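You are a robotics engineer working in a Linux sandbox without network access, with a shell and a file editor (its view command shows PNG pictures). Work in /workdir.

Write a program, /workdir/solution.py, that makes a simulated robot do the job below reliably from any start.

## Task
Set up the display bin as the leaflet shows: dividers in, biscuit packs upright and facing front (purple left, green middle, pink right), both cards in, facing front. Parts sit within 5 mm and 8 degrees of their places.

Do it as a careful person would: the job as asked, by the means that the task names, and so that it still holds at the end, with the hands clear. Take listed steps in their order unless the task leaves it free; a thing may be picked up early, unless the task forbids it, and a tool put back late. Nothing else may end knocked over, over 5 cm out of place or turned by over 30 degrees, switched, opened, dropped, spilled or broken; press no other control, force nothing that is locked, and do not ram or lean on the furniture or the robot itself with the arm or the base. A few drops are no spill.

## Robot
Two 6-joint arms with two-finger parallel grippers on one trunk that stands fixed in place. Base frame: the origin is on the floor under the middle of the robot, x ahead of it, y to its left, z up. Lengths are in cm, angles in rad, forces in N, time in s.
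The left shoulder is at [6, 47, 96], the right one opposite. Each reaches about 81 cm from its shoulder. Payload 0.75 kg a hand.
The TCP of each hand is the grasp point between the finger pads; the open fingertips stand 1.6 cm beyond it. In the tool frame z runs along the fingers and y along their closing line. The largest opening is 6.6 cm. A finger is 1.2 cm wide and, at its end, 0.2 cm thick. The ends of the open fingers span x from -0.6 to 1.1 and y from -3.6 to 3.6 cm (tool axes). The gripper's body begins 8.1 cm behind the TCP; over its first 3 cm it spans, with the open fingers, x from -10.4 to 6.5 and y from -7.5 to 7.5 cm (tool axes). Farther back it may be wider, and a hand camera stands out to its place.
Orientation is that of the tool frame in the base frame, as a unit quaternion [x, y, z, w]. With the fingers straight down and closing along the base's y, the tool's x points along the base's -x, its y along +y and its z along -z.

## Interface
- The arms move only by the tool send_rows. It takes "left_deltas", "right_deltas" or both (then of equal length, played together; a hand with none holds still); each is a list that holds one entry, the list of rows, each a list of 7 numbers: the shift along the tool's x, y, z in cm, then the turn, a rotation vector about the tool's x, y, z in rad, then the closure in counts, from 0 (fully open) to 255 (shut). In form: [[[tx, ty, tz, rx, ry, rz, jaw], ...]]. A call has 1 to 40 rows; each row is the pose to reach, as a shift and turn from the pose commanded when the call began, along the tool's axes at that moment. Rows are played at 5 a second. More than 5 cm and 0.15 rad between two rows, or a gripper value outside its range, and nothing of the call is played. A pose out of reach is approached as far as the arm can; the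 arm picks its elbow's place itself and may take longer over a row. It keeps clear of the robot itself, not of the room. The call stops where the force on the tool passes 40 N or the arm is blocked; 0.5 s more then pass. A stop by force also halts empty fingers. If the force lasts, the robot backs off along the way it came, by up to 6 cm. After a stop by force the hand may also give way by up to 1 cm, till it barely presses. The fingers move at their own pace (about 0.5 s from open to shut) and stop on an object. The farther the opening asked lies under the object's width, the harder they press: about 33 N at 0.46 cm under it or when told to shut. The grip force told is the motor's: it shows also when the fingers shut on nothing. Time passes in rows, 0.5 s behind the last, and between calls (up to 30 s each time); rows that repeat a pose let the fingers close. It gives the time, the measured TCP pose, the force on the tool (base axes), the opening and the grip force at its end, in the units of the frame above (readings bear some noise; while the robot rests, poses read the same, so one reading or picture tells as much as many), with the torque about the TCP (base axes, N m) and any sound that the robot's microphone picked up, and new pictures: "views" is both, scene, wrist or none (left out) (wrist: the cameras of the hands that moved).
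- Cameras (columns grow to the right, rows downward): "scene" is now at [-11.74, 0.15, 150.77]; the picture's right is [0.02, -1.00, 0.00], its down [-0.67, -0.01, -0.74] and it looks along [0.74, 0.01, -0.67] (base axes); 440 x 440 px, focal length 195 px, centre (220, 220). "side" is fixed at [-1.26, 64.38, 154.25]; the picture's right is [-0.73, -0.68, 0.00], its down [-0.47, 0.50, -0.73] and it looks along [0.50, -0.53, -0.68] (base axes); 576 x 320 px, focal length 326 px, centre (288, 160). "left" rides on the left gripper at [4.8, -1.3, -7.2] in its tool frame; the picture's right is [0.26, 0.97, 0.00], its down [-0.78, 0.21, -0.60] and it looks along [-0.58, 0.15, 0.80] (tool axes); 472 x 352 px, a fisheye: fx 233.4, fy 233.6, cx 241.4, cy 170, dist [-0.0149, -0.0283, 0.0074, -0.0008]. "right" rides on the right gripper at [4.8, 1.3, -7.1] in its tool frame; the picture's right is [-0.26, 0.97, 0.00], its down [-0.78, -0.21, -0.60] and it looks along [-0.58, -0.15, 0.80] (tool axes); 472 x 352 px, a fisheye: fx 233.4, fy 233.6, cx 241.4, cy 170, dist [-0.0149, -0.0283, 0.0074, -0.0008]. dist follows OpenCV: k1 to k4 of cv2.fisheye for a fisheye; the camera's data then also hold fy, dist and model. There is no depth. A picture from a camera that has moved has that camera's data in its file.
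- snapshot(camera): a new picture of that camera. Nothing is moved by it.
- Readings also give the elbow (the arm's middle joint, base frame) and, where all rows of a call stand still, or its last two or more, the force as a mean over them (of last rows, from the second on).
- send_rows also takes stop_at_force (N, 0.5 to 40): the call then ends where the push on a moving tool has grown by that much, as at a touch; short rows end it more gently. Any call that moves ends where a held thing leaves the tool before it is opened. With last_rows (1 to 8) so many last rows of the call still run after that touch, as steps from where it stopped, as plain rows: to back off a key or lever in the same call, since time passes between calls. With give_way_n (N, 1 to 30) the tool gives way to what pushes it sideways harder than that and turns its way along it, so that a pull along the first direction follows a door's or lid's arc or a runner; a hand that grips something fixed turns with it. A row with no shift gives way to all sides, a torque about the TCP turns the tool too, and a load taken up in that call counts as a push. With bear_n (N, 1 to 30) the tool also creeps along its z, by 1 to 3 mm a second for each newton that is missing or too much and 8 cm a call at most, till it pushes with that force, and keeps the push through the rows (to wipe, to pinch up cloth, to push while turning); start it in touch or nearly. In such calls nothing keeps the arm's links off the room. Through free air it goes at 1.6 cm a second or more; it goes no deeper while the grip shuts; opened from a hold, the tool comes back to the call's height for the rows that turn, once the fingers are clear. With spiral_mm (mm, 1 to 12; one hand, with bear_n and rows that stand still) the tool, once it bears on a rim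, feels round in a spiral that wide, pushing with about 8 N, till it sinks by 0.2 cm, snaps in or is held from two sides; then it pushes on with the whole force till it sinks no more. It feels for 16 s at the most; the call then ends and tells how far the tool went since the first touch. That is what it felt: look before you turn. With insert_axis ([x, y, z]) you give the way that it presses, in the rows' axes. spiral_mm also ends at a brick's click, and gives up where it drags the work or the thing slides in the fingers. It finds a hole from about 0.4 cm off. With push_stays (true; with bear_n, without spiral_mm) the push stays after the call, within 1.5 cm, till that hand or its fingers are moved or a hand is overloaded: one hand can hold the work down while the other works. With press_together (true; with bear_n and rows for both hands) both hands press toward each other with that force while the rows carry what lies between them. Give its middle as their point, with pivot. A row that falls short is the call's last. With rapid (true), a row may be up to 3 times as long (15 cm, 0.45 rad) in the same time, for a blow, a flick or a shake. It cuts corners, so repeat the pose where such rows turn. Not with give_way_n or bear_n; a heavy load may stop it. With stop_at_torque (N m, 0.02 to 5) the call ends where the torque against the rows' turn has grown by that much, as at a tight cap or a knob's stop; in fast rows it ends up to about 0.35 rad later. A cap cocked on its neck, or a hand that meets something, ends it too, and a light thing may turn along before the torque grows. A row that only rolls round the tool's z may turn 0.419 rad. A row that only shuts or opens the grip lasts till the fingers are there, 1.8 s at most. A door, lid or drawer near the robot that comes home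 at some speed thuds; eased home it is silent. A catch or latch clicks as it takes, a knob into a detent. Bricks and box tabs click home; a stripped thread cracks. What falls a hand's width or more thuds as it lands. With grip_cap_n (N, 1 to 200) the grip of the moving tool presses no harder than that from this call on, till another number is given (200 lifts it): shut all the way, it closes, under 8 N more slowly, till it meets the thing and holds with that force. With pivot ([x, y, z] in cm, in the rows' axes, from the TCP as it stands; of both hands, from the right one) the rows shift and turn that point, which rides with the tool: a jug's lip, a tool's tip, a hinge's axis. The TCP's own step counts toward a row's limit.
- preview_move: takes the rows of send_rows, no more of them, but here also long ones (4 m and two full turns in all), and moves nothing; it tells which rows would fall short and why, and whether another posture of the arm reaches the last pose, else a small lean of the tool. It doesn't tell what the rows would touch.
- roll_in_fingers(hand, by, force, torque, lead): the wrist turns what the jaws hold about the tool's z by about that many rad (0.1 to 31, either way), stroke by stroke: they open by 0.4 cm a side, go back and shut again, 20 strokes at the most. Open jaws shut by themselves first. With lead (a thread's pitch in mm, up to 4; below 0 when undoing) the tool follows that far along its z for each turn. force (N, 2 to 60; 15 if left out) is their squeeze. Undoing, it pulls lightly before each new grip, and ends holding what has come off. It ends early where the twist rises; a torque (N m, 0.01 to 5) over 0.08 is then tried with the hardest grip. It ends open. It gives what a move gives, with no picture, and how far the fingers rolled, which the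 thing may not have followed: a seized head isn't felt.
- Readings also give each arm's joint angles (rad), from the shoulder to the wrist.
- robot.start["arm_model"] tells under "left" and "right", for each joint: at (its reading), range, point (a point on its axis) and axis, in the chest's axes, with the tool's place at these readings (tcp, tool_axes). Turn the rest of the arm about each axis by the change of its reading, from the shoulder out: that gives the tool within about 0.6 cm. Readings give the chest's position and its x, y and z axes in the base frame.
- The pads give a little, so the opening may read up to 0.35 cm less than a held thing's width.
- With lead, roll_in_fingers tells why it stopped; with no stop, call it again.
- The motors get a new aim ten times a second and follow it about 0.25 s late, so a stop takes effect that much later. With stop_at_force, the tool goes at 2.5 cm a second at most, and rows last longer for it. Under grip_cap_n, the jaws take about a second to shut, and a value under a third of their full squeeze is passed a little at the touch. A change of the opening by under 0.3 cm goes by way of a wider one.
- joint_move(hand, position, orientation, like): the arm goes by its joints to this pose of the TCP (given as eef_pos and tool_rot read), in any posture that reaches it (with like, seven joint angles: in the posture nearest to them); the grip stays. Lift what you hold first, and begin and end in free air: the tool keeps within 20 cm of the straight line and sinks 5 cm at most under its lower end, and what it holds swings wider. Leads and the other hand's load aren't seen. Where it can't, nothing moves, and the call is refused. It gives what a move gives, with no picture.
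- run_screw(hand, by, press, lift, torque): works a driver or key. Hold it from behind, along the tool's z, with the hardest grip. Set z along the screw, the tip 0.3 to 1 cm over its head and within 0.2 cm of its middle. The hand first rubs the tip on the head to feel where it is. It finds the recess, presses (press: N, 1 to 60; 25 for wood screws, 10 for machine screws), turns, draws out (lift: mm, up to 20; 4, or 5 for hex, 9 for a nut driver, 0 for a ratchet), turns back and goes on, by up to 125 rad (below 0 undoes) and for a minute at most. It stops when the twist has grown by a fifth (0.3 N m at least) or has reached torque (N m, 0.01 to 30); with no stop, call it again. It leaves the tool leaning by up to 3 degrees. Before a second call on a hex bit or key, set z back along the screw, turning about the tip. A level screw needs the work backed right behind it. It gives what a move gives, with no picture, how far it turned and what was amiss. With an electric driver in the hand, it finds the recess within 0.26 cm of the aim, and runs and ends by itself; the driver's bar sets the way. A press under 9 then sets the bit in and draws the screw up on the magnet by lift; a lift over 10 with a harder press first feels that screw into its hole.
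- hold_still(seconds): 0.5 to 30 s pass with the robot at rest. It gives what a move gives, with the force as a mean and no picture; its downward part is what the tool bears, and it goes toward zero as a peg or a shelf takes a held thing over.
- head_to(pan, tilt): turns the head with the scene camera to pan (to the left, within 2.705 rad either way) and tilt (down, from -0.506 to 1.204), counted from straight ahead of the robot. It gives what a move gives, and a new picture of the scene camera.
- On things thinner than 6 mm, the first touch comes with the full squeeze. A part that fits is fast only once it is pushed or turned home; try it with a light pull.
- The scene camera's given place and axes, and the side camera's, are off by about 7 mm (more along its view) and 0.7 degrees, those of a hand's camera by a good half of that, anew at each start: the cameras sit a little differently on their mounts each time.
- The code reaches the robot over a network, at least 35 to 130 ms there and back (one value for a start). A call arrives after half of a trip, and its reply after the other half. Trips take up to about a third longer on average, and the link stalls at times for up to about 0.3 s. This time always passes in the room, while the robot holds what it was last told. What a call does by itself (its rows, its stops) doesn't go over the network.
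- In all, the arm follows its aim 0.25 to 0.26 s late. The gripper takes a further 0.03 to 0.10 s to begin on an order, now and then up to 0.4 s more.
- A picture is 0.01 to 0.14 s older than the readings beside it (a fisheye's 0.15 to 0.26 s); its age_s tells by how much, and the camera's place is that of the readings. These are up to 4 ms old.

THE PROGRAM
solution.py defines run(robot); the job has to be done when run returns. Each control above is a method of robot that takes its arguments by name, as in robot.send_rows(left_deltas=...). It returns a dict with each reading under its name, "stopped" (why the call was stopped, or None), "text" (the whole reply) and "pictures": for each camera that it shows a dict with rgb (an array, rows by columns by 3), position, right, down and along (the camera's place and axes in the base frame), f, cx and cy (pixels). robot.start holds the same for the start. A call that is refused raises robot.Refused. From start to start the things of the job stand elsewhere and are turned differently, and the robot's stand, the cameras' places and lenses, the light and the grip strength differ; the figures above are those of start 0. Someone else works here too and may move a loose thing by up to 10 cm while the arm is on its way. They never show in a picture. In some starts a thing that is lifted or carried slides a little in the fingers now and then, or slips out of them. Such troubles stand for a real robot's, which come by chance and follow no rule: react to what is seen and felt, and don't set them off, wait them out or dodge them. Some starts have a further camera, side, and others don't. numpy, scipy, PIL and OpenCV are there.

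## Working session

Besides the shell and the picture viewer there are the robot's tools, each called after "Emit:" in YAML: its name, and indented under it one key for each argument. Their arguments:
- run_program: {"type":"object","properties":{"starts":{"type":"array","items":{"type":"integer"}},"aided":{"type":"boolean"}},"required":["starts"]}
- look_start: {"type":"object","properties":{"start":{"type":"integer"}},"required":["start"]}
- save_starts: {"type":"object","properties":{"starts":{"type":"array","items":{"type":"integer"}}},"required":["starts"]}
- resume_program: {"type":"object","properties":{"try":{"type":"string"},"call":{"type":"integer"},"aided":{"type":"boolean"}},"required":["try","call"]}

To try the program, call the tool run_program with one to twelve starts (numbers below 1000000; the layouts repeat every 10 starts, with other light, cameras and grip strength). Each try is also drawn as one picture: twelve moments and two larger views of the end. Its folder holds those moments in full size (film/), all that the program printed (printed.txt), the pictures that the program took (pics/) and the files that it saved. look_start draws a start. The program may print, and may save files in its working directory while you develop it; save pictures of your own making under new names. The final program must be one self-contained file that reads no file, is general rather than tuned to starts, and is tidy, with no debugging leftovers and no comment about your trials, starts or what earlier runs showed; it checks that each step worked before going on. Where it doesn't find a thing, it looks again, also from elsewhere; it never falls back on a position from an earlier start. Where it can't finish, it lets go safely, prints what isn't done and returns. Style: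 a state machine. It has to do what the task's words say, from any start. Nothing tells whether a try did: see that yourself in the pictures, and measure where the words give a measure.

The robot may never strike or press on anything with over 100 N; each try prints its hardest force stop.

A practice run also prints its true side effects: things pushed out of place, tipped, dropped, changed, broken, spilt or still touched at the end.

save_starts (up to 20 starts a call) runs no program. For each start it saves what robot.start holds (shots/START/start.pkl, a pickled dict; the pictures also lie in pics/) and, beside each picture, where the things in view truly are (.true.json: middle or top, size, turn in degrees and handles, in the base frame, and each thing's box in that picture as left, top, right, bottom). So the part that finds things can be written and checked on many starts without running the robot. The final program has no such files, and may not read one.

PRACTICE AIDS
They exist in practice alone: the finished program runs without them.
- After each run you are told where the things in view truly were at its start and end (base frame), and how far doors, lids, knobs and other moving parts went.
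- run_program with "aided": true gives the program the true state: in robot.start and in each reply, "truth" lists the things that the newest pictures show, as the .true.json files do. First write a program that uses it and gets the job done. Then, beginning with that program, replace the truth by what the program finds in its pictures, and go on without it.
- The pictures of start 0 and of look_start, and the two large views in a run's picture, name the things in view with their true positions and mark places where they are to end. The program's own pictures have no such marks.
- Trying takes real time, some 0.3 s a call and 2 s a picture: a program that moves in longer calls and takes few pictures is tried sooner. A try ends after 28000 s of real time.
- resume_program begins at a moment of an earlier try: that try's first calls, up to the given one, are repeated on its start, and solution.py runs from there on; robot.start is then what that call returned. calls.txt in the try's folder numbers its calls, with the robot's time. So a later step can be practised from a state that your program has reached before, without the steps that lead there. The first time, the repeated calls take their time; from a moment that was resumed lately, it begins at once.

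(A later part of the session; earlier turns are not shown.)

```bash
cd /workdir && cat src/h_job.py
```

```text
# ---------------------------------------------------------------- the job

# How many rounds, and how many troubles, one task may take before it is left undone.
MOST_ROUNDS, MOST_TROUBLES = 40, 8


def lane(pose, low, high, margin):
    """An upright box around the given corners of a thing's frame."""
    return Solids.box([low[0] - margin, low[1] - margin, -200], [high[0] + margin, high[1] + margin, 200]).at(pose)


class Job:
    """The state machine. Each state is a method that returns the name of the next state."""

    def __init__(self, robot):
        self.room = Room(robot)
        self.work = Work(self.room)
        self.state, self.undone = "choose", []
        self.rounds, self.troubles = Counter(), Counter()
        self.calibrated, self.cramped, self.written_off, self.failed_passes = False, False, 0, 0
        self.bin_home = self.rack_home = self.part = self.picker = None

    def step(self):
        try:
            self.state = getattr(self, self.state)()
        except (Trouble, self.room.robot.Refused) as trouble:
            print(f"{self.task}, {self.state}: {trouble}")
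            self.troubles[self.task] += 1
            self.state = "choose" if self.state == "recover" else "recover"

    @property
    def place(self):
        """The next place to be filled."""
        return next((place for place in PLACES if place not in self.room.placed and place.name not in self.undone), None)

    @property
    def task(self):
        tasks = ["finding the bin and the rack"] * (not (self.room.bin and self.room.rack))
        tasks += [place.name for place in PLACES if place not in self.room.placed]
        tasks += ["putting the bin back"] * (self.bin_home is not None) + ["putting the rack back"] * (self.rack_home is not None)
        return next((task for task in tasks if task not in self.undone), "parking")

    @property
    def bin_goal(self):
        """The pose of the bin while it is filled; the farther it is off the middle, the nearer it has to be."""
        room, pose = self.room, self.room.bin.pose
        x = NEAREST_X if self.cramped else WORKING_X - 0.35 * abs(pose[1, 3])
        return pose if self.bin_loaded or (room.holder and room.holder.held.kind in PLATES) else flat(x, pose[1, 3], room.table, heading(pose))

    @property
    def bin_loaded(self):
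        return any(place.kind in FLAVOURS for place in self.room.placed)

    def lanes(self):
        """Where no pack is to be left lying."""
        room = self.room
        solids = lane(self.bin_goal, [-20, -13.3], [30, 13.3], 3.5)
        if room.stock or self.rack_home is not None:
            solids = solids + lane(shift(y=room.rack.pose[1, 3]), [50, -9], [90, 9], 3)
        return solids

    def in_the_way(self, solids):
        packs = [pack for pack in self.room.packs if solids.clearance(carry(pack.pose, pack.skin)) < 0]
        return min(packs, key=lambda pack: pack.pose[0, 3], default=None)

    def reach(self, arm, place, grip):
        """By how many cm the arm reaches a place, and the way down to it, with this grip on the part."""
        return min(arm.reserve(raised(self.bin_goal @ place.seat @ grip, cm)) for cm in (0, place.approach))

    def least_reach(self, place):
        """The reach to ask for at a place: less than usual where no grip of either arm has that much."""
        return min(0.5, max(self.reach(arm, place, grip) for arm in self.room.arms for grip in setting_grips(place.kind, arm)) - 0.3)

    def choices(self, arm, place):
        """The grips with which an arm can set a part into its place."""
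        least = self.least_reach(place)
        return [grip for grip in setting_grips(place.kind, arm) if self.reach(arm, place, grip) > least]

    def ready(self, arm):
        """Whether an arm holds the next part in a way that lets it set it in."""
        place, grip = self.place, inv(arm.held.grasp)
        return (place is not None and arm.held.kind == place.kind and place.admits(grip)
                and self.reach(arm, place, grip) > self.least_reach(place) - 1.2)

    def plate_choices(self, arm, index):
        """The grips on a plate in the rack that also serve at its place in the bin, or all where none does."""
        kind = STOCK[index]
        place = self.place if kind == self.place.kind else [place for place in PLACES if place.kind == kind][STOCK[:index].count(kind)]
        return self.choices(arm, place) or setting_grips(kind, arm)

    def rack_cost(self, arm):
        """Gives, for a pose of the rack, by how much its plates are out of reach."""
        choices = {index: self.plate_choices(arm, index) for index in self.room.stock}
        return lambda pose: max(1.0 - min(1.0, max(arm.reserve(pose @ shift(TIPPING) @ groove(index, lean=TIPPED) @ grip) for grip in grips))
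                                for index, grips in choices.items())

    def lying_cost(self, arm, part, clutter):
        """Gives, for a pose of a lying part, how far it is from one in which it can be picked up.

        A card has to stick out over the table's edge with one end, so that it can be pinched.
        """
        room, rim, length = self.room, part.skin, part.half[0]
        grips = passing_grips(arm)[:1] + SHIFTING_GRIPS[-6:] if part.kind in FLAVOURS else EDGE_GRIPS

        def cost(pose):
            overlap, far = -clutter.clearance(carry(pose, rim)), np.linalg.norm(pose[:2, 3] - arm.shoulder[:2])
            if part.kind in CARDS:
                inward, askew = (inv(room.brink) @ pose)[1, 3], abs(room.brink[:3, 0] @ pose[:3, 0])
                return (abs(inward - 0.35 * length) + 0.8 * length * askew ** 2 + 0.5 * max(0, abs(pose[0, 3] - 42) - 8)
                        + 20 * max(0, 1.1 - inward) + 3 * max(0, overlap + 0.1))
            outward = max(0, far - 72, abs(pose[1, 3] - room.bin.pose[1, 3]) - 49)
            return 2 * max(0, overlap) + 2 * outward + 0.1 * far * (part.kind in PLATES) - handiest(arm, pose, grips, clutter)[0]
        return cost

    # ------------------------------------------------------------ states

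    def choose(self):
        room, place, task = self.room, self.place, self.task
        self.rounds[task] += 1
        if self.rounds[task] > MOST_ROUNDS or self.troubles[task] > MOST_TROUBLES:
            return "give_up"
        if not room.bin or not room.rack:
            return "finish" if self.undone else "survey" if self.calibrated else "calibrate"
        if room.bin_in_doubt:
            return "find_bin"
        if room.holder:
            return "insert" if self.ready(room.holder) else "hand_over"
        if len(room.missing) > self.written_off:
            return "search"
        if place is None:
            return {"putting the bin back": "return_bin", "putting the rack back": "return_rack", "parking": "finish"}[task]
        if not -3 < room.bin.pose[0, 3] - self.bin_goal[0, 3] < 0.8:
            self.part, self.picker = self.in_the_way(lane(self.bin_goal, [-10.7, -13.3], [0, 13.3], 2.0)), None
            return "shift_pack" if self.part else "pull_bin"
        self.part = next((plate for plate in room.strays if plate.kind == place.kind), None)
        return "take_pack" if place.kind in FLAVOURS else "take_stray" if self.part else "take_plate"

    def calibrate(self):
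        room = self.room
        for arm in room.arms:
            room.park(arm)
        for arm in room.arms:
            views = []
            room.travel(arm, posture(arm, SURVEY[self.troubles[self.task] % len(SURVEY)]))
            for opening in (1.2, 3.0, 4.8, WIDEST):
                arm.grip(opening)
                views.append(room.look(arm))
            if not calibrate_mount(arm, views):
                raise Trouble(f"the {arm.side} camera does not show the fingers")
        self.calibrated = True
        return "survey"

    def survey(self):
        room, views = self.room, []
        for arm in room.arms:
            for view in room.tour(arm):
                room.observe(view)
                views.append(view)
            for x, y, side in ((-3, 3, (-0.7, 0.2, 1)), (0, 6, (0.1, 0.8, 1)), (0, 0, (-0.4, 0.4, 1))) if room.bin else ():
                for view in room.views_of(arm, carry(room.bin.pose, [x, y * arm.sign, 2]), [side], 22):
                    room.observe(view)
            room.park(arm)
        for view in views:
            view.refresh()
        if not room.bin:
            raise Trouble("the bin is not to be seen")
        room.sight_leaflet(views)
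        if not room.sight_rack([view for view in views if spot_rack(view, room.table)][:3], 5):
            raise Trouble("the rack is not to be seen")
        return "choose"

    def search(self):
        """Looks for missing parts: plates at the rack, and then anything around the last lead and over the whole table."""
        room, tried = self.room, []

        def views():
            first = room.left if room.lead is None else room.nearer(room.lead)
            if room.lead is not None:
                yield from room.views_of(first, [*room.lead[:2, 3], room.table], ((-0.6, 0.4, 1), (-0.6, -0.3, 1)), 28)
            if set(room.missing) & set(PLATES):
                yield from room.views_of(room.nearer(room.rack.pose), room.rack.pose[:3, 3], ((-1, 0, 1), (-0.5, 0.6, 1)), 30)
            for arm in (first, room.other(first)):
                yield from room.tour(arm)
                room.park(arm)

        for view in views():
            room.observe(view)
            for kind in set(room.missing) & set(PLATES):
                for guess in room.spot_strays(view, kind):
                    if kind in room.missing and all(apart(guess, other)[0] > 5 for other in tried):
                        tried.append(guess)
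                        room.find_stray(kind, guess)
            if len(room.missing) <= self.written_off:
                break
        self.written_off = len(room.missing)
        return "choose"

    def search_again(self):
        """Starts over in the search for the part that is needed now, having moved any pack that may hide it."""
        self.written_off = 0
        self.troubles[self.task] += 2
        self.part, self.picker = next((pack for pack in self.room.packs if pack.pose[2, 3] > self.room.table + 1.4), None), None
        print(f"{self.task}: no such part is to be seen")
        return "shift_pack" if self.part else "choose"

    def find_bin(self):
        room = self.room
        self.work.look_at_bin(room.other(room.holder) if room.holder else room.arms[self.troubles[self.task] % 2])
        return "choose"

    def pull_bin(self):
        if self.bin_home is None:
            self.bin_home = self.room.bin.pose
        self.work.pull_bin(self.bin_goal)
        return "choose"

    def take_plate(self):
        room = self.room
        arm = room.nearer(room.rack.pose)
        index = min((index for index, plate in room.stock.items() if plate.kind == self.place.kind), default=None)
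        if index is None:
            return "search_again"
        self.work.look_at_rack()
        if self.rack_cost(arm)(room.rack.pose) > 0.6:
            return "pull_rack"
        pose = room.rack.pose @ shift(TIPPING) @ groove(index, lean=TIPPED)
        grip = max(self.plate_choices(arm, index), key=lambda grip: min(arm.reserve(pose @ grip), 0.3))
        self.work.pick_plate(arm, index, grip)
        return "choose"

    def take_stray(self):
        """Picks up a fallen plate, or has it pushed to where it can be picked up."""
        room, plate = self.room, self.part
        clutter, grips = room.clutter([plate]) + room.top, stray_grips(plate)
        arm, (spare, grip) = max(((arm, handiest(arm, plate.lying, grips, clutter)) for arm in room.arms), key=lambda pair: pair[1][0])
        print("  spare %.2f" % spare, arm.side, next(i for i, g in enumerate(grips) if g is grip))
        if spare < -0.2:
            return "push_part"
        self.work.pick_stray(arm, plate, grip)
        self.failed_passes, self.cramped = 0, False
        return "choose"

    def pull_rack(self):
        """Draws the rack nearer by the top edge of a plate in it."""
        room = self.room
        arm, start, reach = room.nearer(room.rack.pose), room.rack.pose, self.rack_cost(room.nearer(room.rack.pose))
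        if self.rack_home is None:
            self.rack_home = start
        plate = max(room.stock.values(), key=lambda plate: plate.kind == "divider")
        length, height, thickness = PLATES[plate.kind][0]
        back = (carry(inv(start) @ plate.pose, [0, height, -thickness]), np.array([-1, 0, 0]), 0.6 * length)
        fixed = room.clutter([room.rack, *room.stock.values(), *room.packs]) + room.top

        def cost(pose):
            rim = carry(pose, grid([-6, -2, 2, 6], [-9, 9], [1]))
            return (reach(pose) + 0.04 * abs(wrap(heading(pose) - heading(self.rack_home)))
                    + 0.15 * abs(pose[1, 3] - self.rack_home[1, 3]) + max(0, 1.5 - fixed.clearance(rim)))

        path, poses = plan_push(arm, start, [back], 8.0, 1.6, cost, fixed)
        if not path:
            raise Trouble("no pull brings the rack nearer")
        swept = [lane(pose, [-6.1, -6], [6.1, 6], 1.5) + lane(pose, [-2, -9], [5, 9], 1) for pose in poses[2:]]
        self.part, self.picker = self.in_the_way(sum(swept, Solids())), None
        if self.part:
            return "shift_pack"
        self.work.push(arm, path)
        room.move_rack(poses[-2])
        return "choose"

    def take_pack(self):
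        """Picks the handiest pack of the next flavour, or has it moved to where it can be picked."""
        room, options = self.room, []
        pickers = [room.other(arm) for arm in room.arms if self.choices(arm, self.place)]
        for pack in room.packs:
            if pack.kind == self.place.kind:
                picker = max(pickers, key=lambda arm: arm is room.nearer(pack.pose))
                spare, grip = handiest(picker, pack.lying, passing_grips(picker), room.clutter([pack]) + room.top)
                across = spare < 0 and picker is not room.nearer(pack.pose)
                options.append(((pack.setbacks // 2 + across, -spare), pack, picker, spare, grip))
        if not options:
            return "search_again"
        _, self.part, self.picker, spare, grip = min(options, key=lambda option: option[0])
        if spare < 0 or room.cover(self.part):
            return "shift_pack"
        self.work.pick_pack(self.picker, self.part, grip)
        self.failed_passes = 0
        return "choose"

    def shift_pack(self):
        """Picks a pack, or the one that lies on it, in any way, to lay it down elsewhere."""
        room = self.room
        pack = self.part = room.cover(self.part) or self.part
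        arm = room.nearer(pack.pose)
        spare, grip = handiest(arm, pack.lying, SHIFTING_GRIPS, room.clutter([pack]) + room.top)
        if spare < -0.1:
            return "push_part"
        self.work.pick_pack(arm, pack, grip)
        return "put_down"

    def put_down(self):
        arm = self.room.holder
        spot = self.work.free_spot(arm, self.picker, Solids()) if self.picker is self.room.other(arm) else None
        for keep_clear in (self.lanes(), lane(self.bin_goal, [-10.7, -13.3], [30, 13.3], 2.0)):
            spot = self.work.free_spot(arm, arm, keep_clear) if spot is None else spot
        if spot is None:
            raise Trouble("there is no free spot on the table")
        self.work.put_down(arm, spot)
        return "choose"

    def push_part(self):
        """Pushes a part that no grip fits into a better pose, or clears a pack next to it away."""
        room, part = self.room, self.part
        arm, clutter = room.nearer(part.pose), room.clutter([part])
        if part.kind in PLATES and not (self.cramped or self.bin_loaded) and room.bin.solids.clearance(carry(part.pose, part.skin)) < 8:
            self.cramped = True
            return "choose"
        if part.kind in CARDS and (room.brink is None or room.nearer(room.brink) is not arm):
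            room.find_brink(arm)
            return "choose"
        if self.work.nudge(arm, part, self.lying_cost(arm, part, clutter)):
            return "choose"
        near = [pack for pack in room.packs if pack is not part and apart(pack.pose, part.pose)[0] < part.half[0] + 10
                and handiest(room.nearer(pack.pose), pack.lying, SHIFTING_GRIPS, room.clutter([pack]))[0] >= -0.1]
        if not near:
            raise Trouble(f"a {part.kind} part lies where it cannot be got at")
        self.part, self.picker = min(near, key=lambda pack: apart(pack.pose, part.pose)[0]), None
        return "shift_pack"

    def hand_over(self):
        """Passes the held part to the other hand: with a grip that can set it in, or else with one that leads to such a grip."""
        giver, grips = self.room.holder, []
        thing, taker = giver.held, self.room.other(giver)
        lay_down = thing.by_edges and thing.kind in FLAVOURS
        if self.place and thing.kind == self.place.kind:
            grips, own = self.choices(taker, self.place), self.choices(giver, self.place)
            if not lay_down:
                grips += sorted(holding_grips(thing.kind), key=lambda grip: not any(hands_apart(thing.kind, grip, each) for each in own))
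        options = list(itertools.islice(self.work.passes(giver, grips), self.failed_passes + 1))
        if not options:
            return "put_down" if lay_down else "let_go"
        self.failed_passes += 1
        self.work.hand_over(giver, *options[-1])
        self.failed_passes = 0
        return "choose"

    def let_go(self):
        self.work.let_go(self.room.holder)
        return "choose"

    def insert(self):
        arm = self.room.holder
        self.work.insert(arm, self.place)
        self.room.park(arm)
        return "choose"

    def return_bin(self):
        self.part, self.picker = self.in_the_way(lane(self.bin_home, [-25, -13.3], [10.8, 13.3], 1.0)), None
        if self.part:
            return "shift_pack"
        self.work.push_bin(self.bin_home)
        self.bin_home = None
        return "choose"

    def return_rack(self):
        room, home = self.room, self.rack_home
        self.work.look_at_rack()

        def cost(pose):
            return apart(pose, home)[0] + 0.15 * apart(pose, home)[1]

        if cost(room.rack.pose) < 2.0:
            self.rack_home = None
            return "choose"
        arm = room.nearer(room.rack.pose)
        path, poses = plan_push(arm, room.rack.pose, box_faces(RACK, RACK[2], 1.2), 8.0, 1.0, cost, room.clutter([room.rack]))
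        if not path:
            raise Trouble("no push brings the rack home")
        self.work.push(arm, path)
        room.move_rack(poses[-2])
        return "choose"

    def recover(self):
        if self.part:
            self.part.setbacks += 1
        for arm in sorted(self.room.arms, key=lambda arm: arm.held is not None):
            self.work.get_clear(arm)
        return "choose"

    def give_up(self):
        """Leaves the present task undone."""
        self.undone.append(self.task)
        return None if self.undone[-1] == "parking" else "choose"

    def finish(self):
        for arm in self.room.arms:
            self.room.park(arm)
        return None


def run(robot):
    job = Job(robot)
    while job.state:
        job.step()
    print("Not done: " + ", ".join(job.undone) if job.undone else "The display bin is set up.")
```

```bash
cd /workdir && cat src/f_room.py
```

```text
# ---------------------------------------------------------------- the room

TABLE = 74.0
PLATFORM = Solids.box([-60, -80, 0], [17.5, 80, 83.5]) + Solids.box([-30, -12, 0], [-3, 12, 170])
# The middle of the far side of the table, which the hands keep out of until the leaflet has been found.
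BACKDROP = Solids.box([67, -27, 0], [100, 27, 100])
# Joint angles of the left arm; the right arm takes their mirror image.
HOME = (-0.1, -0.25, 2.0, 0.0, 1.25, 0.0)
SURVEY = ((-0.02, 0.45, 1.33, -0.02, 0.66, -2.36), (-0.1, 0.61, 1.02, -0.35, 1.16, -1.65),
          (-0.23, 0.1, 1.94, -0.69, 0.73, -1.63), (-0.67, 0.58, 1.12, -0.54, 1.6, -0.6),
          (-0.36, 0.12, 1.77, -0.02, 1.72, 0.7), (-0.6, 0.33, 1.65, 0.47, 1.6, 1.39),
          (-0.25, 0.68, 0.94, 0.65, 1.33, 2.21), (-0.51, 0.22, 1.73, 0.6, 0.75, 2.25))
# The line of sight, in the tool frame, that runs through the free part of a hand's picture.
SIGHT = unit([-0.25, 0, 1])


def posture(arm, joints):
    return np.multiply(joints, [arm.sign, 1, 1, arm.sign, 1, arm.sign])


def effort(q, start):
    return float(np.linalg.norm((q - start) * [2, 2, 1.5, 0.7, 0.7, 0.5]))


def solids_of(things, without=()):
    return sum((thing.solids for thing in things if thing and thing not in without), Solids())


class Room:
    """Where everything is, and how the arms get about and look at it."""

    def __init__(self, robot):
        self.robot = robot
        self.arms = self.left, self.right = [Arm(robot, side) for side in ("left", "right")]
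        self.calibration = Calibration(self.arms, TABLE)
        self.bin = self.rack = self.leaflet = self.brink = self.lead = None
        self.packs, self.stock, self.strays, self.placed = [], {}, [], {}
        self.bin_in_doubt = False

    @property
    def table(self):
        return self.calibration.table

    @property
    def top(self):
        """The table as a solid."""
        if self.brink is None:
            return Solids.box([0, -150, 0], [200, 150, self.table])
        return Solids.box([-150, 0, -self.table], [150, 200, 0]).at(self.brink)

    @property
    def holder(self):
        return next((arm for arm in self.arms if arm.held), None)

    @property
    def parts(self):
        """All parts that no hand holds."""
        return [*self.packs, *self.stock.values(), *self.strays, *self.placed.values()]

    @property
    def missing(self):
        """The kinds of the parts that are not accounted for."""
        known = Counter(thing.kind for thing in [*self.parts, self.left.held, self.right.held] if thing)
        return list((Counter(place.kind for place in PLACES) - known).elements())

    def other(self, arm):
        return self.right if arm is self.left else self.left

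    def level(self, pose):
        return flat(*pose[:2, 3], self.table, heading(pose))

    def nearer(self, pose):
        return self.left if pose[1, 3] > 0 else self.right

    def clutter(self, without=()):
        """The robot's platform and everything that stands on the table."""
        backdrop = self.leaflet.solids if self.leaflet else BACKDROP
        return PLATFORM + backdrop + solids_of([self.bin, self.rack, *self.parts], without)

    def obstacles(self, arm):
        other = self.other(arm)
        return self.clutter() + self.top + other.body() + solids_of([other.held])

    def screens(self, arm, without=()):
        """What may stand between the arm's camera and what it looks at."""
        things = [self.rack, *self.stock.values(), *self.strays, *self.placed.values(), self.left.held, self.right.held]
        return self.other(arm).body() + solids_of(things, without)

    # ------------------------------------------------------------ getting about

    def route(self, arm, q):
        """A list of joint angles that leads to q well clear of everything, or None."""
        obstacles, home = self.obstacles(arm), posture(arm, HOME)
        ends = [(arm.skin(end), obstacles.clearance(arm.skin(end))) for end in (arm.goal, q)]

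        def clear(point, margin):
            points = arm.skin(point)
            near = min(room + 0.15 * max(0, np.linalg.norm(points - end, axis=1).max() - 5) for end, room in ends)
            return obstacles.clearance(points) > min(near - 0.3, margin)

        def lifted(end, by):
            return [end - [0, by, 0, 0, 0, 0]] if by else []

        ways = sorted(itertools.product((0, 1), (0, 0.15, 0.4), (0, 0.15, 0.4)), key=sum)
        for margin, (by_home, first, last) in itertools.product((2.2, 0.8), ways):
            stops = [arm.goal, *lifted(arm.goal, first), *[home] * by_home, *lifted(q, last), q]
            path = [point for a, b in zip(stops, stops[1:]) for point in arm.joint_path(b, a)]
            if all(clear(point, margin) for point in path):
                return path
        return None

    def travel(self, arm, q):
        if q is None:
            raise Trouble(f"the {arm.side} hand cannot reach its goal")
        if arm.lost:
            arm.sync()
        other = self.other(arm)
        path = self.route(arm, q) if other.body().clearance(arm.skin(q)) > 1.0 else None
        if path is None and not other.held:
            self.park(other)
            path = self.route(arm, q)
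        if path is None:
            raise Trouble(f"the {arm.side} hand has no free way")
        if not arm.follow(path):
            raise Trouble(f"the {arm.side} hand was stopped on its way")

    def go(self, arm, pose):
        self.travel(arm, arm.joints_for(pose, 0.04))

    def park(self, arm):
        home = posture(arm, HOME)
        if arm.lost:
            arm.sync()
        if effort(arm.goal, home) > 0.01:
            arm.follow(self.route(arm, home) or arm.joint_path(home))

    def viewpoints(self, arm, target, toward, distance, subjects):
        """Joint angles from which the camera looks at a target from about the given side, best first.

        Where subjects are given, as (thing, sigma), the viewpoints are ranked by how well they measure them.
        """
        eye, found = arm.mount[:3, 3], []
        sight = unit(SIGHT - [0, eye[1] / distance, 0])
        base = np.stack([unit(np.cross([0, 1, 0], sight)), unit(np.cross(sight, np.cross([0, 1, 0], sight))), sight])
        toward = unit(toward)
        across = unit(np.cross([0.01, 0, 1], toward))
        free = cv2.erode(arm.lens.free(arm.mount, WIDEST), np.ones((15, 15)))
        screens = [self.screens(arm, [thing]) for thing, _ in subjects]
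        for a, b in grid(*[np.arange(-3, 4) * 0.22] * 2):
            back = unit(toward + a * across + b * np.cross(toward, across))
            down, spot, open_edges = unit(back * back[2] - [0.01, 0, 1]), target + distance * back, []
            for (thing, sigma), solids in zip(subjects, screens):
                edges = thing.shape(carry(inv(thing.pose), spot))
                open_edges.append((thing.pose, sigma, edges[~solids.hide(carry(thing.pose, edges.points), spot)]))
            for roll in np.radians(np.arange(-180, 180, 20)):
                R = rot(back * roll) @ np.stack([down, np.cross(-back, down), -back], 1) @ base
                tool = frame(R, spot - R @ eye)
                if arm.reserve(tool) > 1.0:
                    cost = (1 if subjects else 4) * np.hypot(a, b) + 0.15 * effort(arm.solve(tool), arm.goal)
                    for pose, sigma, edges in open_edges:
                        uv = arm.lens.project(carry(inv(tool @ arm.mount) @ pose, edges.points))
                        cost -= sharpness(edges[sample(free, uv) > 0.99], carry(inv(pose), spot), sigma)
                    found.append((cost, tool))
        obstacles, hand = self.obstacles(arm), self.other(arm).body()
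        for _, tool in sorted(found, key=lambda pair: pair[0]):
            q = arm.joints_for(tool)
            if (q is not None and obstacles.clearance(arm.skin(q)) > 2.0
                    and (subjects or not hand.hide(target[None], carry(tool, eye))[0])):
                yield q

    def look(self, arm):
        reply = self.robot.hold_still(seconds=0.5)
        for each in self.arms:
            each.note(reply)
        return View(arm, self.robot.snapshot(camera=arm.side)["pictures"][arm.side])

    def aim_at(self, arm, target, toward, distance, subjects=()):
        """Moves the camera to see a target from about the given side."""
        arm.opening = WIDEST
        for scale in (1, 1.2, 0.8, 1.45):
            for q in itertools.islice(self.viewpoints(arm, np.asarray(target), toward, scale * distance, subjects), 8):
                if self.route(arm, q):
                    return self.travel(arm, q)
        raise Trouble(f"the {arm.side} camera finds no place to look from")

    def look_at(self, arm, target, toward, distance, subjects=()):
        self.aim_at(arm, target, toward, distance, subjects)
        return self.look(arm)

    def views_of(self, arm, target, sides, distance):
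        """Pictures of a target, one after the other, from those of the given sides that the arm can get to."""
        for x, y, z in sides:
            try:
                yield self.look_at(arm, target, (x, y * arm.sign, z), distance)
            except Trouble as trouble:
                print(trouble)

    def tour(self, arm):
        """Pictures that together cover the arm's half of the table."""
        arm.opening = WIDEST
        for joints in SURVEY:
            if self.route(arm, posture(arm, joints)):
                self.travel(arm, posture(arm, joints))
                yield self.look(arm)

    # ------------------------------------------------------------ reading pictures

    def observe(self, view):
        """Updates what lies on the table, and the calibration, from one picture. Returns what was seen."""
        view.refresh()
        sightings = self.sight_packs(view)
        seen = self.calibration.fuse(view, sightings) if sightings else []
        for pack, fit in sightings:
            if pack not in seen and np.linalg.norm(view.eye - fit.pose[:3, 3]) < 36:
                pack.pose = Fit(pack.shape, [view], fit.pose, ASKEW, (4, 3, 2.5)).pose
                seen.append(pack)
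        for pack in list(self.packs):
            if pack in seen:
                pack.credit = min(pack.credit + 1, 2)
            elif self.should_show(view, pack) or pack.credit == 0:
                pack.credit -= 1
                if pack.credit <= 0:
                    self.forget(pack)
        fit = self.sight_bin(view)
        if fit:
            self.bin = self.bin or Thing("bin", fit.pose)
            seen += self.calibration.fuse(view, [(self.bin, fit)])
        self.follow_bin()
        return seen

    def forget(self, pack):
        self.calibration.release(pack)
        if pack in self.packs:
            self.packs.remove(pack)
            self.lead = pack.pose if pack.credit >= 0 else self.lead

    def should_show(self, view, pack):
        corners = carry(pack.lying, grid([-4.5, 0, 4.5], [-3.5, 0, 3.5], [0.5]))
        line = view.eye - pack.pose[:3, 3]
        screens = self.screens(view.arm) + solids_of([self.bin, self.cover(pack)])
        return (np.linalg.norm(line) < 36 and unit(line)[2] > 0.6 and sample(view.free, view.pixels(corners)).min() > 0.99
                and not screens.hide(corners, view.eye).any())

    def cover(self, pack):
        """Another pack that lies on this one, or None."""
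        return next((other for other in self.packs
                     if other.pose[2, 3] > pack.pose[2, 3] + 0.3 and apart(other.pose, pack.pose)[0] < 6.5), None)

    def fit_pack(self, view, guess):
        """The flavour and the fit of the pack that lies about where it is guessed, level or askew."""
        distance, (cm, degrees) = np.linalg.norm(view.eye - guess[:3, 3]), self.calibration.doubt(view)
        off = cm + distance * np.radians(degrees) * 0.7
        for sigma in [spread([1 + off, 1 + off, off], [degrees + 1, degrees + 1, 8])] + [ASKEW] * (int(distance) < 36):
            fit = Fit(print_shape, [view], guess, sigma, (np.clip(150 / distance, 4, 9), 4, 3))
            alike = likeness(view, "pink", fit.pose)
            if alike < 0.2:
                break
            flavour = fit.score > 0.6 and fit.count > 15 and alike > 0.4 and flavour_at(view, fit.pose)
            if flavour:
                fit = Fit(SHAPES[flavour], [view], fit.pose, sigma, (3, 2.5))
                if fit.score > 0.72 and fit.count >= 35:
                    return flavour, fit
        return None, None

    def sight_packs(self, view):
        taken, held = solids_of([self.bin, self.rack]), solids_of([self.left.held, self.right.held])
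        sightings = []
        for guess in [pack.pose for pack in self.packs] + spot_packs(view, self.table + 1.03):
            if (unit(view.eye - guess[:3, 3])[2] < 0.45 or taken.clearance(guess[None, :3, 3]) < 0
                    or (taken + held).hide(guess[None, :3, 3], view.eye)[0]
                    or any(apart(guess, fit.pose)[0] < 3 for _, fit in sightings)):
                continue
            flavour, fit = self.fit_pack(view, guess)
            if flavour and all(apart(fit.pose, other.pose)[0] > 2 for _, other in sightings):
                near = [pack for pack in self.packs if pack.kind == flavour and apart(pack.pose, fit.pose)[0] < 5
                        and all(pack is not thing for thing, _ in sightings)]
                if not near:
                    near = [Thing(flavour, fit.pose)]
                    self.packs += near
                sightings.append((min(near, key=lambda pack: apart(pack.pose, fit.pose)[0]), fit))
        return sightings

    def sight_bin(self, view):
        """Fits the bin's own edges. An empty bin that has been moved is sought; others have to be where they are thought."""
        known = self.placed or self.bin in self.calibration.marks
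        guesses = [self.bin.pose] if known or (self.bin and not self.bin_in_doubt) else spot_bin(view, self.table)[:1]
        if not guesses or np.linalg.norm(guesses[0][:3, 3] - view.eye) > 40:
            return None
        cm, degrees = self.calibration.doubt(view)
        sigma = spread([1.0, 1.0, cm + 0.2], [degrees + 0.2, degrees + 0.2, 4])
        starts = [(0, 0, 0)] if known else grid([-3.2, -1.6, 0, 1.6, 3.2], [-1.2, 0, 1.2], [-3, 3])
        screens, reaches = [self.screens(view.arm)], (6, 4, 3, 2.5) if self.placed else (10, 7, 5, 3, 2.5)
        fit = max((Fit(bin_shape, [view], guesses[0] @ flat(x, y, 0, angle), sigma, reaches, screens)
                   for x, y, angle in starts), key=lambda fit: fit.hits)
        if known and fit.count > 90 and fit.score < 0.3:
            self.bin_in_doubt = True
        least = 40 if self.placed else 60 if known else 110
        return fit if fit.score > 0.6 and fit.hits > least else None

    def sight_display(self, view, cm):
        """Fits the bin together with the plates in it, up to so many cm from where it is thought. Returns its pose or None."""
        plates = {place: thing for place, thing in self.placed.items() if place.kind in PLATES}
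        members, screens = [(place.kind, place.seat) for place in plates], self.screens(view.arm, plates.values())
        starts = [self.bin.pose]
        if cm and members:
            starts += list(seek(group_shape(members), [view], self.bin.pose, slides(cm, 0.8, min(3 * cm, 20)), 0.4, screens))
        shape, sigma = group_shape([("bin", np.eye(4)), *members]), spread([1.5, 1.5, 0.15], [0.4, 0.4, 6])
        fit = max((Fit(shape, [view], start, sigma, (9, 6, 5, 5), [screens]) for start in starts), key=lambda fit: fit.hits)
        print("  display %.2f/%d" % (fit.score, fit.count), (to_six(inv(self.bin.pose) @ fit.pose) * [10, 10, 10, 57, 57, 57]).round(1))
        return self.level(fit.pose) if fit.score > 0.45 and fit.hits > 40 else None

    def move_bin(self, pose):
        self.calibration.release(self.bin)
        self.bin.pose = self.level(pose)
        self.follow_bin()

    def move_rack(self, pose):
        self.rack.pose = self.level(pose)
        for index, plate in self.stock.items():
            plate.pose = self.rack.pose @ groove(index)

    def follow_bin(self):
        for place, thing in self.placed.items():
            thing.pose = self.bin.pose @ place.seat

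    def sight_rack(self, views, cm):
        """Fits the rack, and then each plate that is still in it, to pictures. Returns whether it showed."""
        left = list(self.stock if self.rack else range(len(STOCK)))
        shape = group_shape([("rack", np.eye(4))] + [(STOCK[index], groove(index)) for index in left])
        guesses = [self.rack.pose] if self.rack else [guess for view in views for guess in spot_rack(view, self.table)]
        sigma = spread([2, 2, 0.2], [0.7, 0.7, 10])
        fits = [Fit(shape, views, start, sigma, (10, 7, 5, 4, 4))
                for guess in guesses[:2] for start in seek(shape, views, guess, slides(cm, 1.0, 24), 0.8)]
        fit = max(fits, key=lambda fit: fit.hits, default=None)
        if fit is None or fit.score < 0.37 or fit.hits < 30:
            return False
        self.rack = self.rack or Thing("rack", fit.pose)
        self.stock = {index: Thing(STOCK[index], fit.pose) for index in left}
        self.move_rack(fit.pose)
        fit = self.refit(self.rack, views, spread([0.5, 0.5, 0.1], [0.3, 0.3, 3]), (7, 5, 3))
        print("  rack %.2f/%d" % (fit.score, fit.count), (to_six(inv(self.rack.pose) @ fit.pose) * [10, 10, 10, 57, 57, 57]).round(1))
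        if fit.score > 0.6 and fit.hits > 30:
            self.move_rack(fit.pose)
        for index in self.stock:
            self.sight_plate(index, views)
        return True

    def sight_plate(self, index, views):
        """Finds how a plate leans in its groove. Returns whether it showed."""
        plate, sigma = self.stock[index], spread([0.7, 0.07, 0.12], [2, 1, 0.7])
        fit = self.refit(plate, views, sigma, (8, 5, 4, 3), [self.rack.pose @ groove(index, *place) for place in grid([-0.6, 0.6], [-6, 0, 6])])
        print("  plate", index, "%.2f/%d" % (fit.score, fit.count), (to_six(inv(self.rack.pose @ groove(index)) @ fit.pose) * [10, 10, 10, 57, 57, 57]).round(1))
        if fit.score > 0.45:
            plate.pose = fit.pose
        return fit.score > 0.45

    def fit_stray(self, kind, views, guess):
        """The best fit of a plate that lies, leans or stands about where it is guessed."""
        shape, eye = plate_shape(kind), views[0].eye
        spot = next((spot for spot in spot_plate(views[0], kind, self.table) if apart(spot, guess)[0] < 10), guess)
        line, starts = spot[:3, 3] - eye, []
        for yaw, (pitch, roll) in itertools.product((0, 45, 90, 135), ((0, 0), (0, 45), (0, -45), (0, 90), (28, 0), (-28, 0))):
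            slant = turn("z", heading(spot) + yaw) @ turn("y", pitch) @ turn("x", roll)
            height = self.table + np.abs(slant[2, :3]) @ PLATES[kind][0] + 0.7
            starts.append(shift(*eye + line * (height - eye[2]) / line[2]) @ slant)
        for moves, width in ((scatter(2.2, [18, 10, 16]), 1.4), (scatter(0.9, [9, 4, 6]), 0.7)):
            starts = [seek(shape, views, start, moves, width)[0] for start in starts]
        return max((Fit(shape, views, start, ASKEW, (10, 7, 5, 3, 2.5)) for start in [guess, *starts]), key=lambda fit: fit.hits)

    def blank_lookalikes(self, view, kind):
        alike = [thing for thing in self.parts if thing.kind == kind]
        for thing in alike + [self.bin] * (kind == "ticket"):
            view.blank(carry(thing.pose, thing.skin))

    def spot_strays(self, view, kind):
        """Rough poses of what looks like a fallen plate."""
        self.blank_lookalikes(view, kind)
        behind = solids_of([self.leaflet])
        return [spot for spot in spot_plate(view, kind, self.table)
                if PLATFORM.clearance(spot[None, :3, 3]) > 2.5 and not behind.hide(spot[None, :3, 3], view.eye)[0]]

    def find_stray(self, kind, guess):
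        """Looks closely for a fallen plate, and adds it to what is known. Returns whether it showed."""
        arm, views = self.nearer(guess), []
        for view in self.views_of(arm, guess[:3, 3], ((-0.6, 0.55, 1), (-0.3, -0.6, 1), (-1, 0, 0.8)), 27):
            self.observe(view)
            self.blank_lookalikes(view, kind)
            views.append(view)
            fit = self.fit_stray(kind, views, guess) if len(views) > 1 else None
            if fit: print("  stray %.2f/%d" % (fit.score, fit.count), fit.pose[:3, 3], "%.0f" % heading(fit.pose), fit.pose[2, :3], fit.sigma.round(2))
            if fit and fit.score > 0.62 and fit.hits > 50:
                break
        else:
            return False
        plate = Thing(kind, fit.pose)
        if carry(plate.pose, plate.skin)[:, 2].max() < self.table + 1.3:
            start = raised(self.level(fit.pose), plate.rest)
            plate.pose = Fit(plate_shape(kind), views, start, spread([1, 1, 0.01], [0.05, 0.05, 5]), (6, 4, 3)).pose
        plate.way_round_known = kind not in CARDS
        for view in views:
            self.read_card(plate, view)
        self.strays.append(plate)
        return True

    def read_card(self, card, view):
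        """Finds from its print which way round a card is, if that is not known; its back is plain."""
        if card.way_round_known:
            return
        ways = [card.pose @ way for way in WAYS_ROUND]
        alike = [likeness(view, card.kind, way, self.screens(view.arm, [card])) for way in ways]
        print("  alike", np.round(alike, 2))
        if max(alike) > 0.4:
            card.pose, card.way_round_known = ways[np.argmax(alike)], True
        elif carry(inv(card.pose), view.eye)[2] > 0:
            card.pose = ways[-1]

    def find_brink(self, arm):
        """Looks for the table's edge on an arm's side."""
        guess = flat(45, 60 * arm.sign, self.table, 90 + 90 * arm.sign)
        views = list(self.views_of(arm, guess[:3, 3], ((-0.5, -0.5, 1), (-0.2, -0.2, 1)), 30))
        start = seek(SHAPES["brink"], views, guess, slides(14, 1.0, 6), 0.8)[0]
        fit = Fit(SHAPES["brink"], views, start, spread([0.1, 2, 0.01], [0.05, 0.05, 4]), (10, 7, 5, 3))
        print("  brink %.2f/%d" % (fit.score, fit.count), fit.pose[:3, 3], heading(fit.pose))
        if fit.score < 0.5:
            raise Trouble("the table's edge does not show")
        self.brink = self.level(fit.pose)

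    def sight_leaflet(self, views):
        """Seeks the leaflet behind the bin."""
        start = seek(SHAPES["leaflet"], views, flat(self.bin.pose[0, 3] + 20, self.bin.pose[1, 3], self.table, 0), slides(7, 1.0, 0), 0.8)
        fit = Fit(SHAPES["leaflet"], views, start[0], spread([2, 2, 0.2], [0.3, 0.3, 4]), (10, 7, 5, 4))
        print("  leaflet %.2f/%d" % (fit.score, fit.count), fit.pose[:3, 3], heading(fit.pose))
        if fit.score > 0.4:
            self.leaflet = Thing("leaflet", self.level(fit.pose))

    def refit(self, thing, views, sigma, reaches, starts=()):
        """The best fit of a thing, from where it is thought to be or from the given poses."""
        ribs = RIBS.at(self.bin.pose) if self.bin else Solids()
        screens = [self.screens(view.arm, [thing]) + ribs for view in views]
        fits = [Fit(thing.shape, views, start, sigma, reaches, screens) for start in list(starts) or [thing.pose]]
        return max(fits, key=lambda fit: fit.hits)
```

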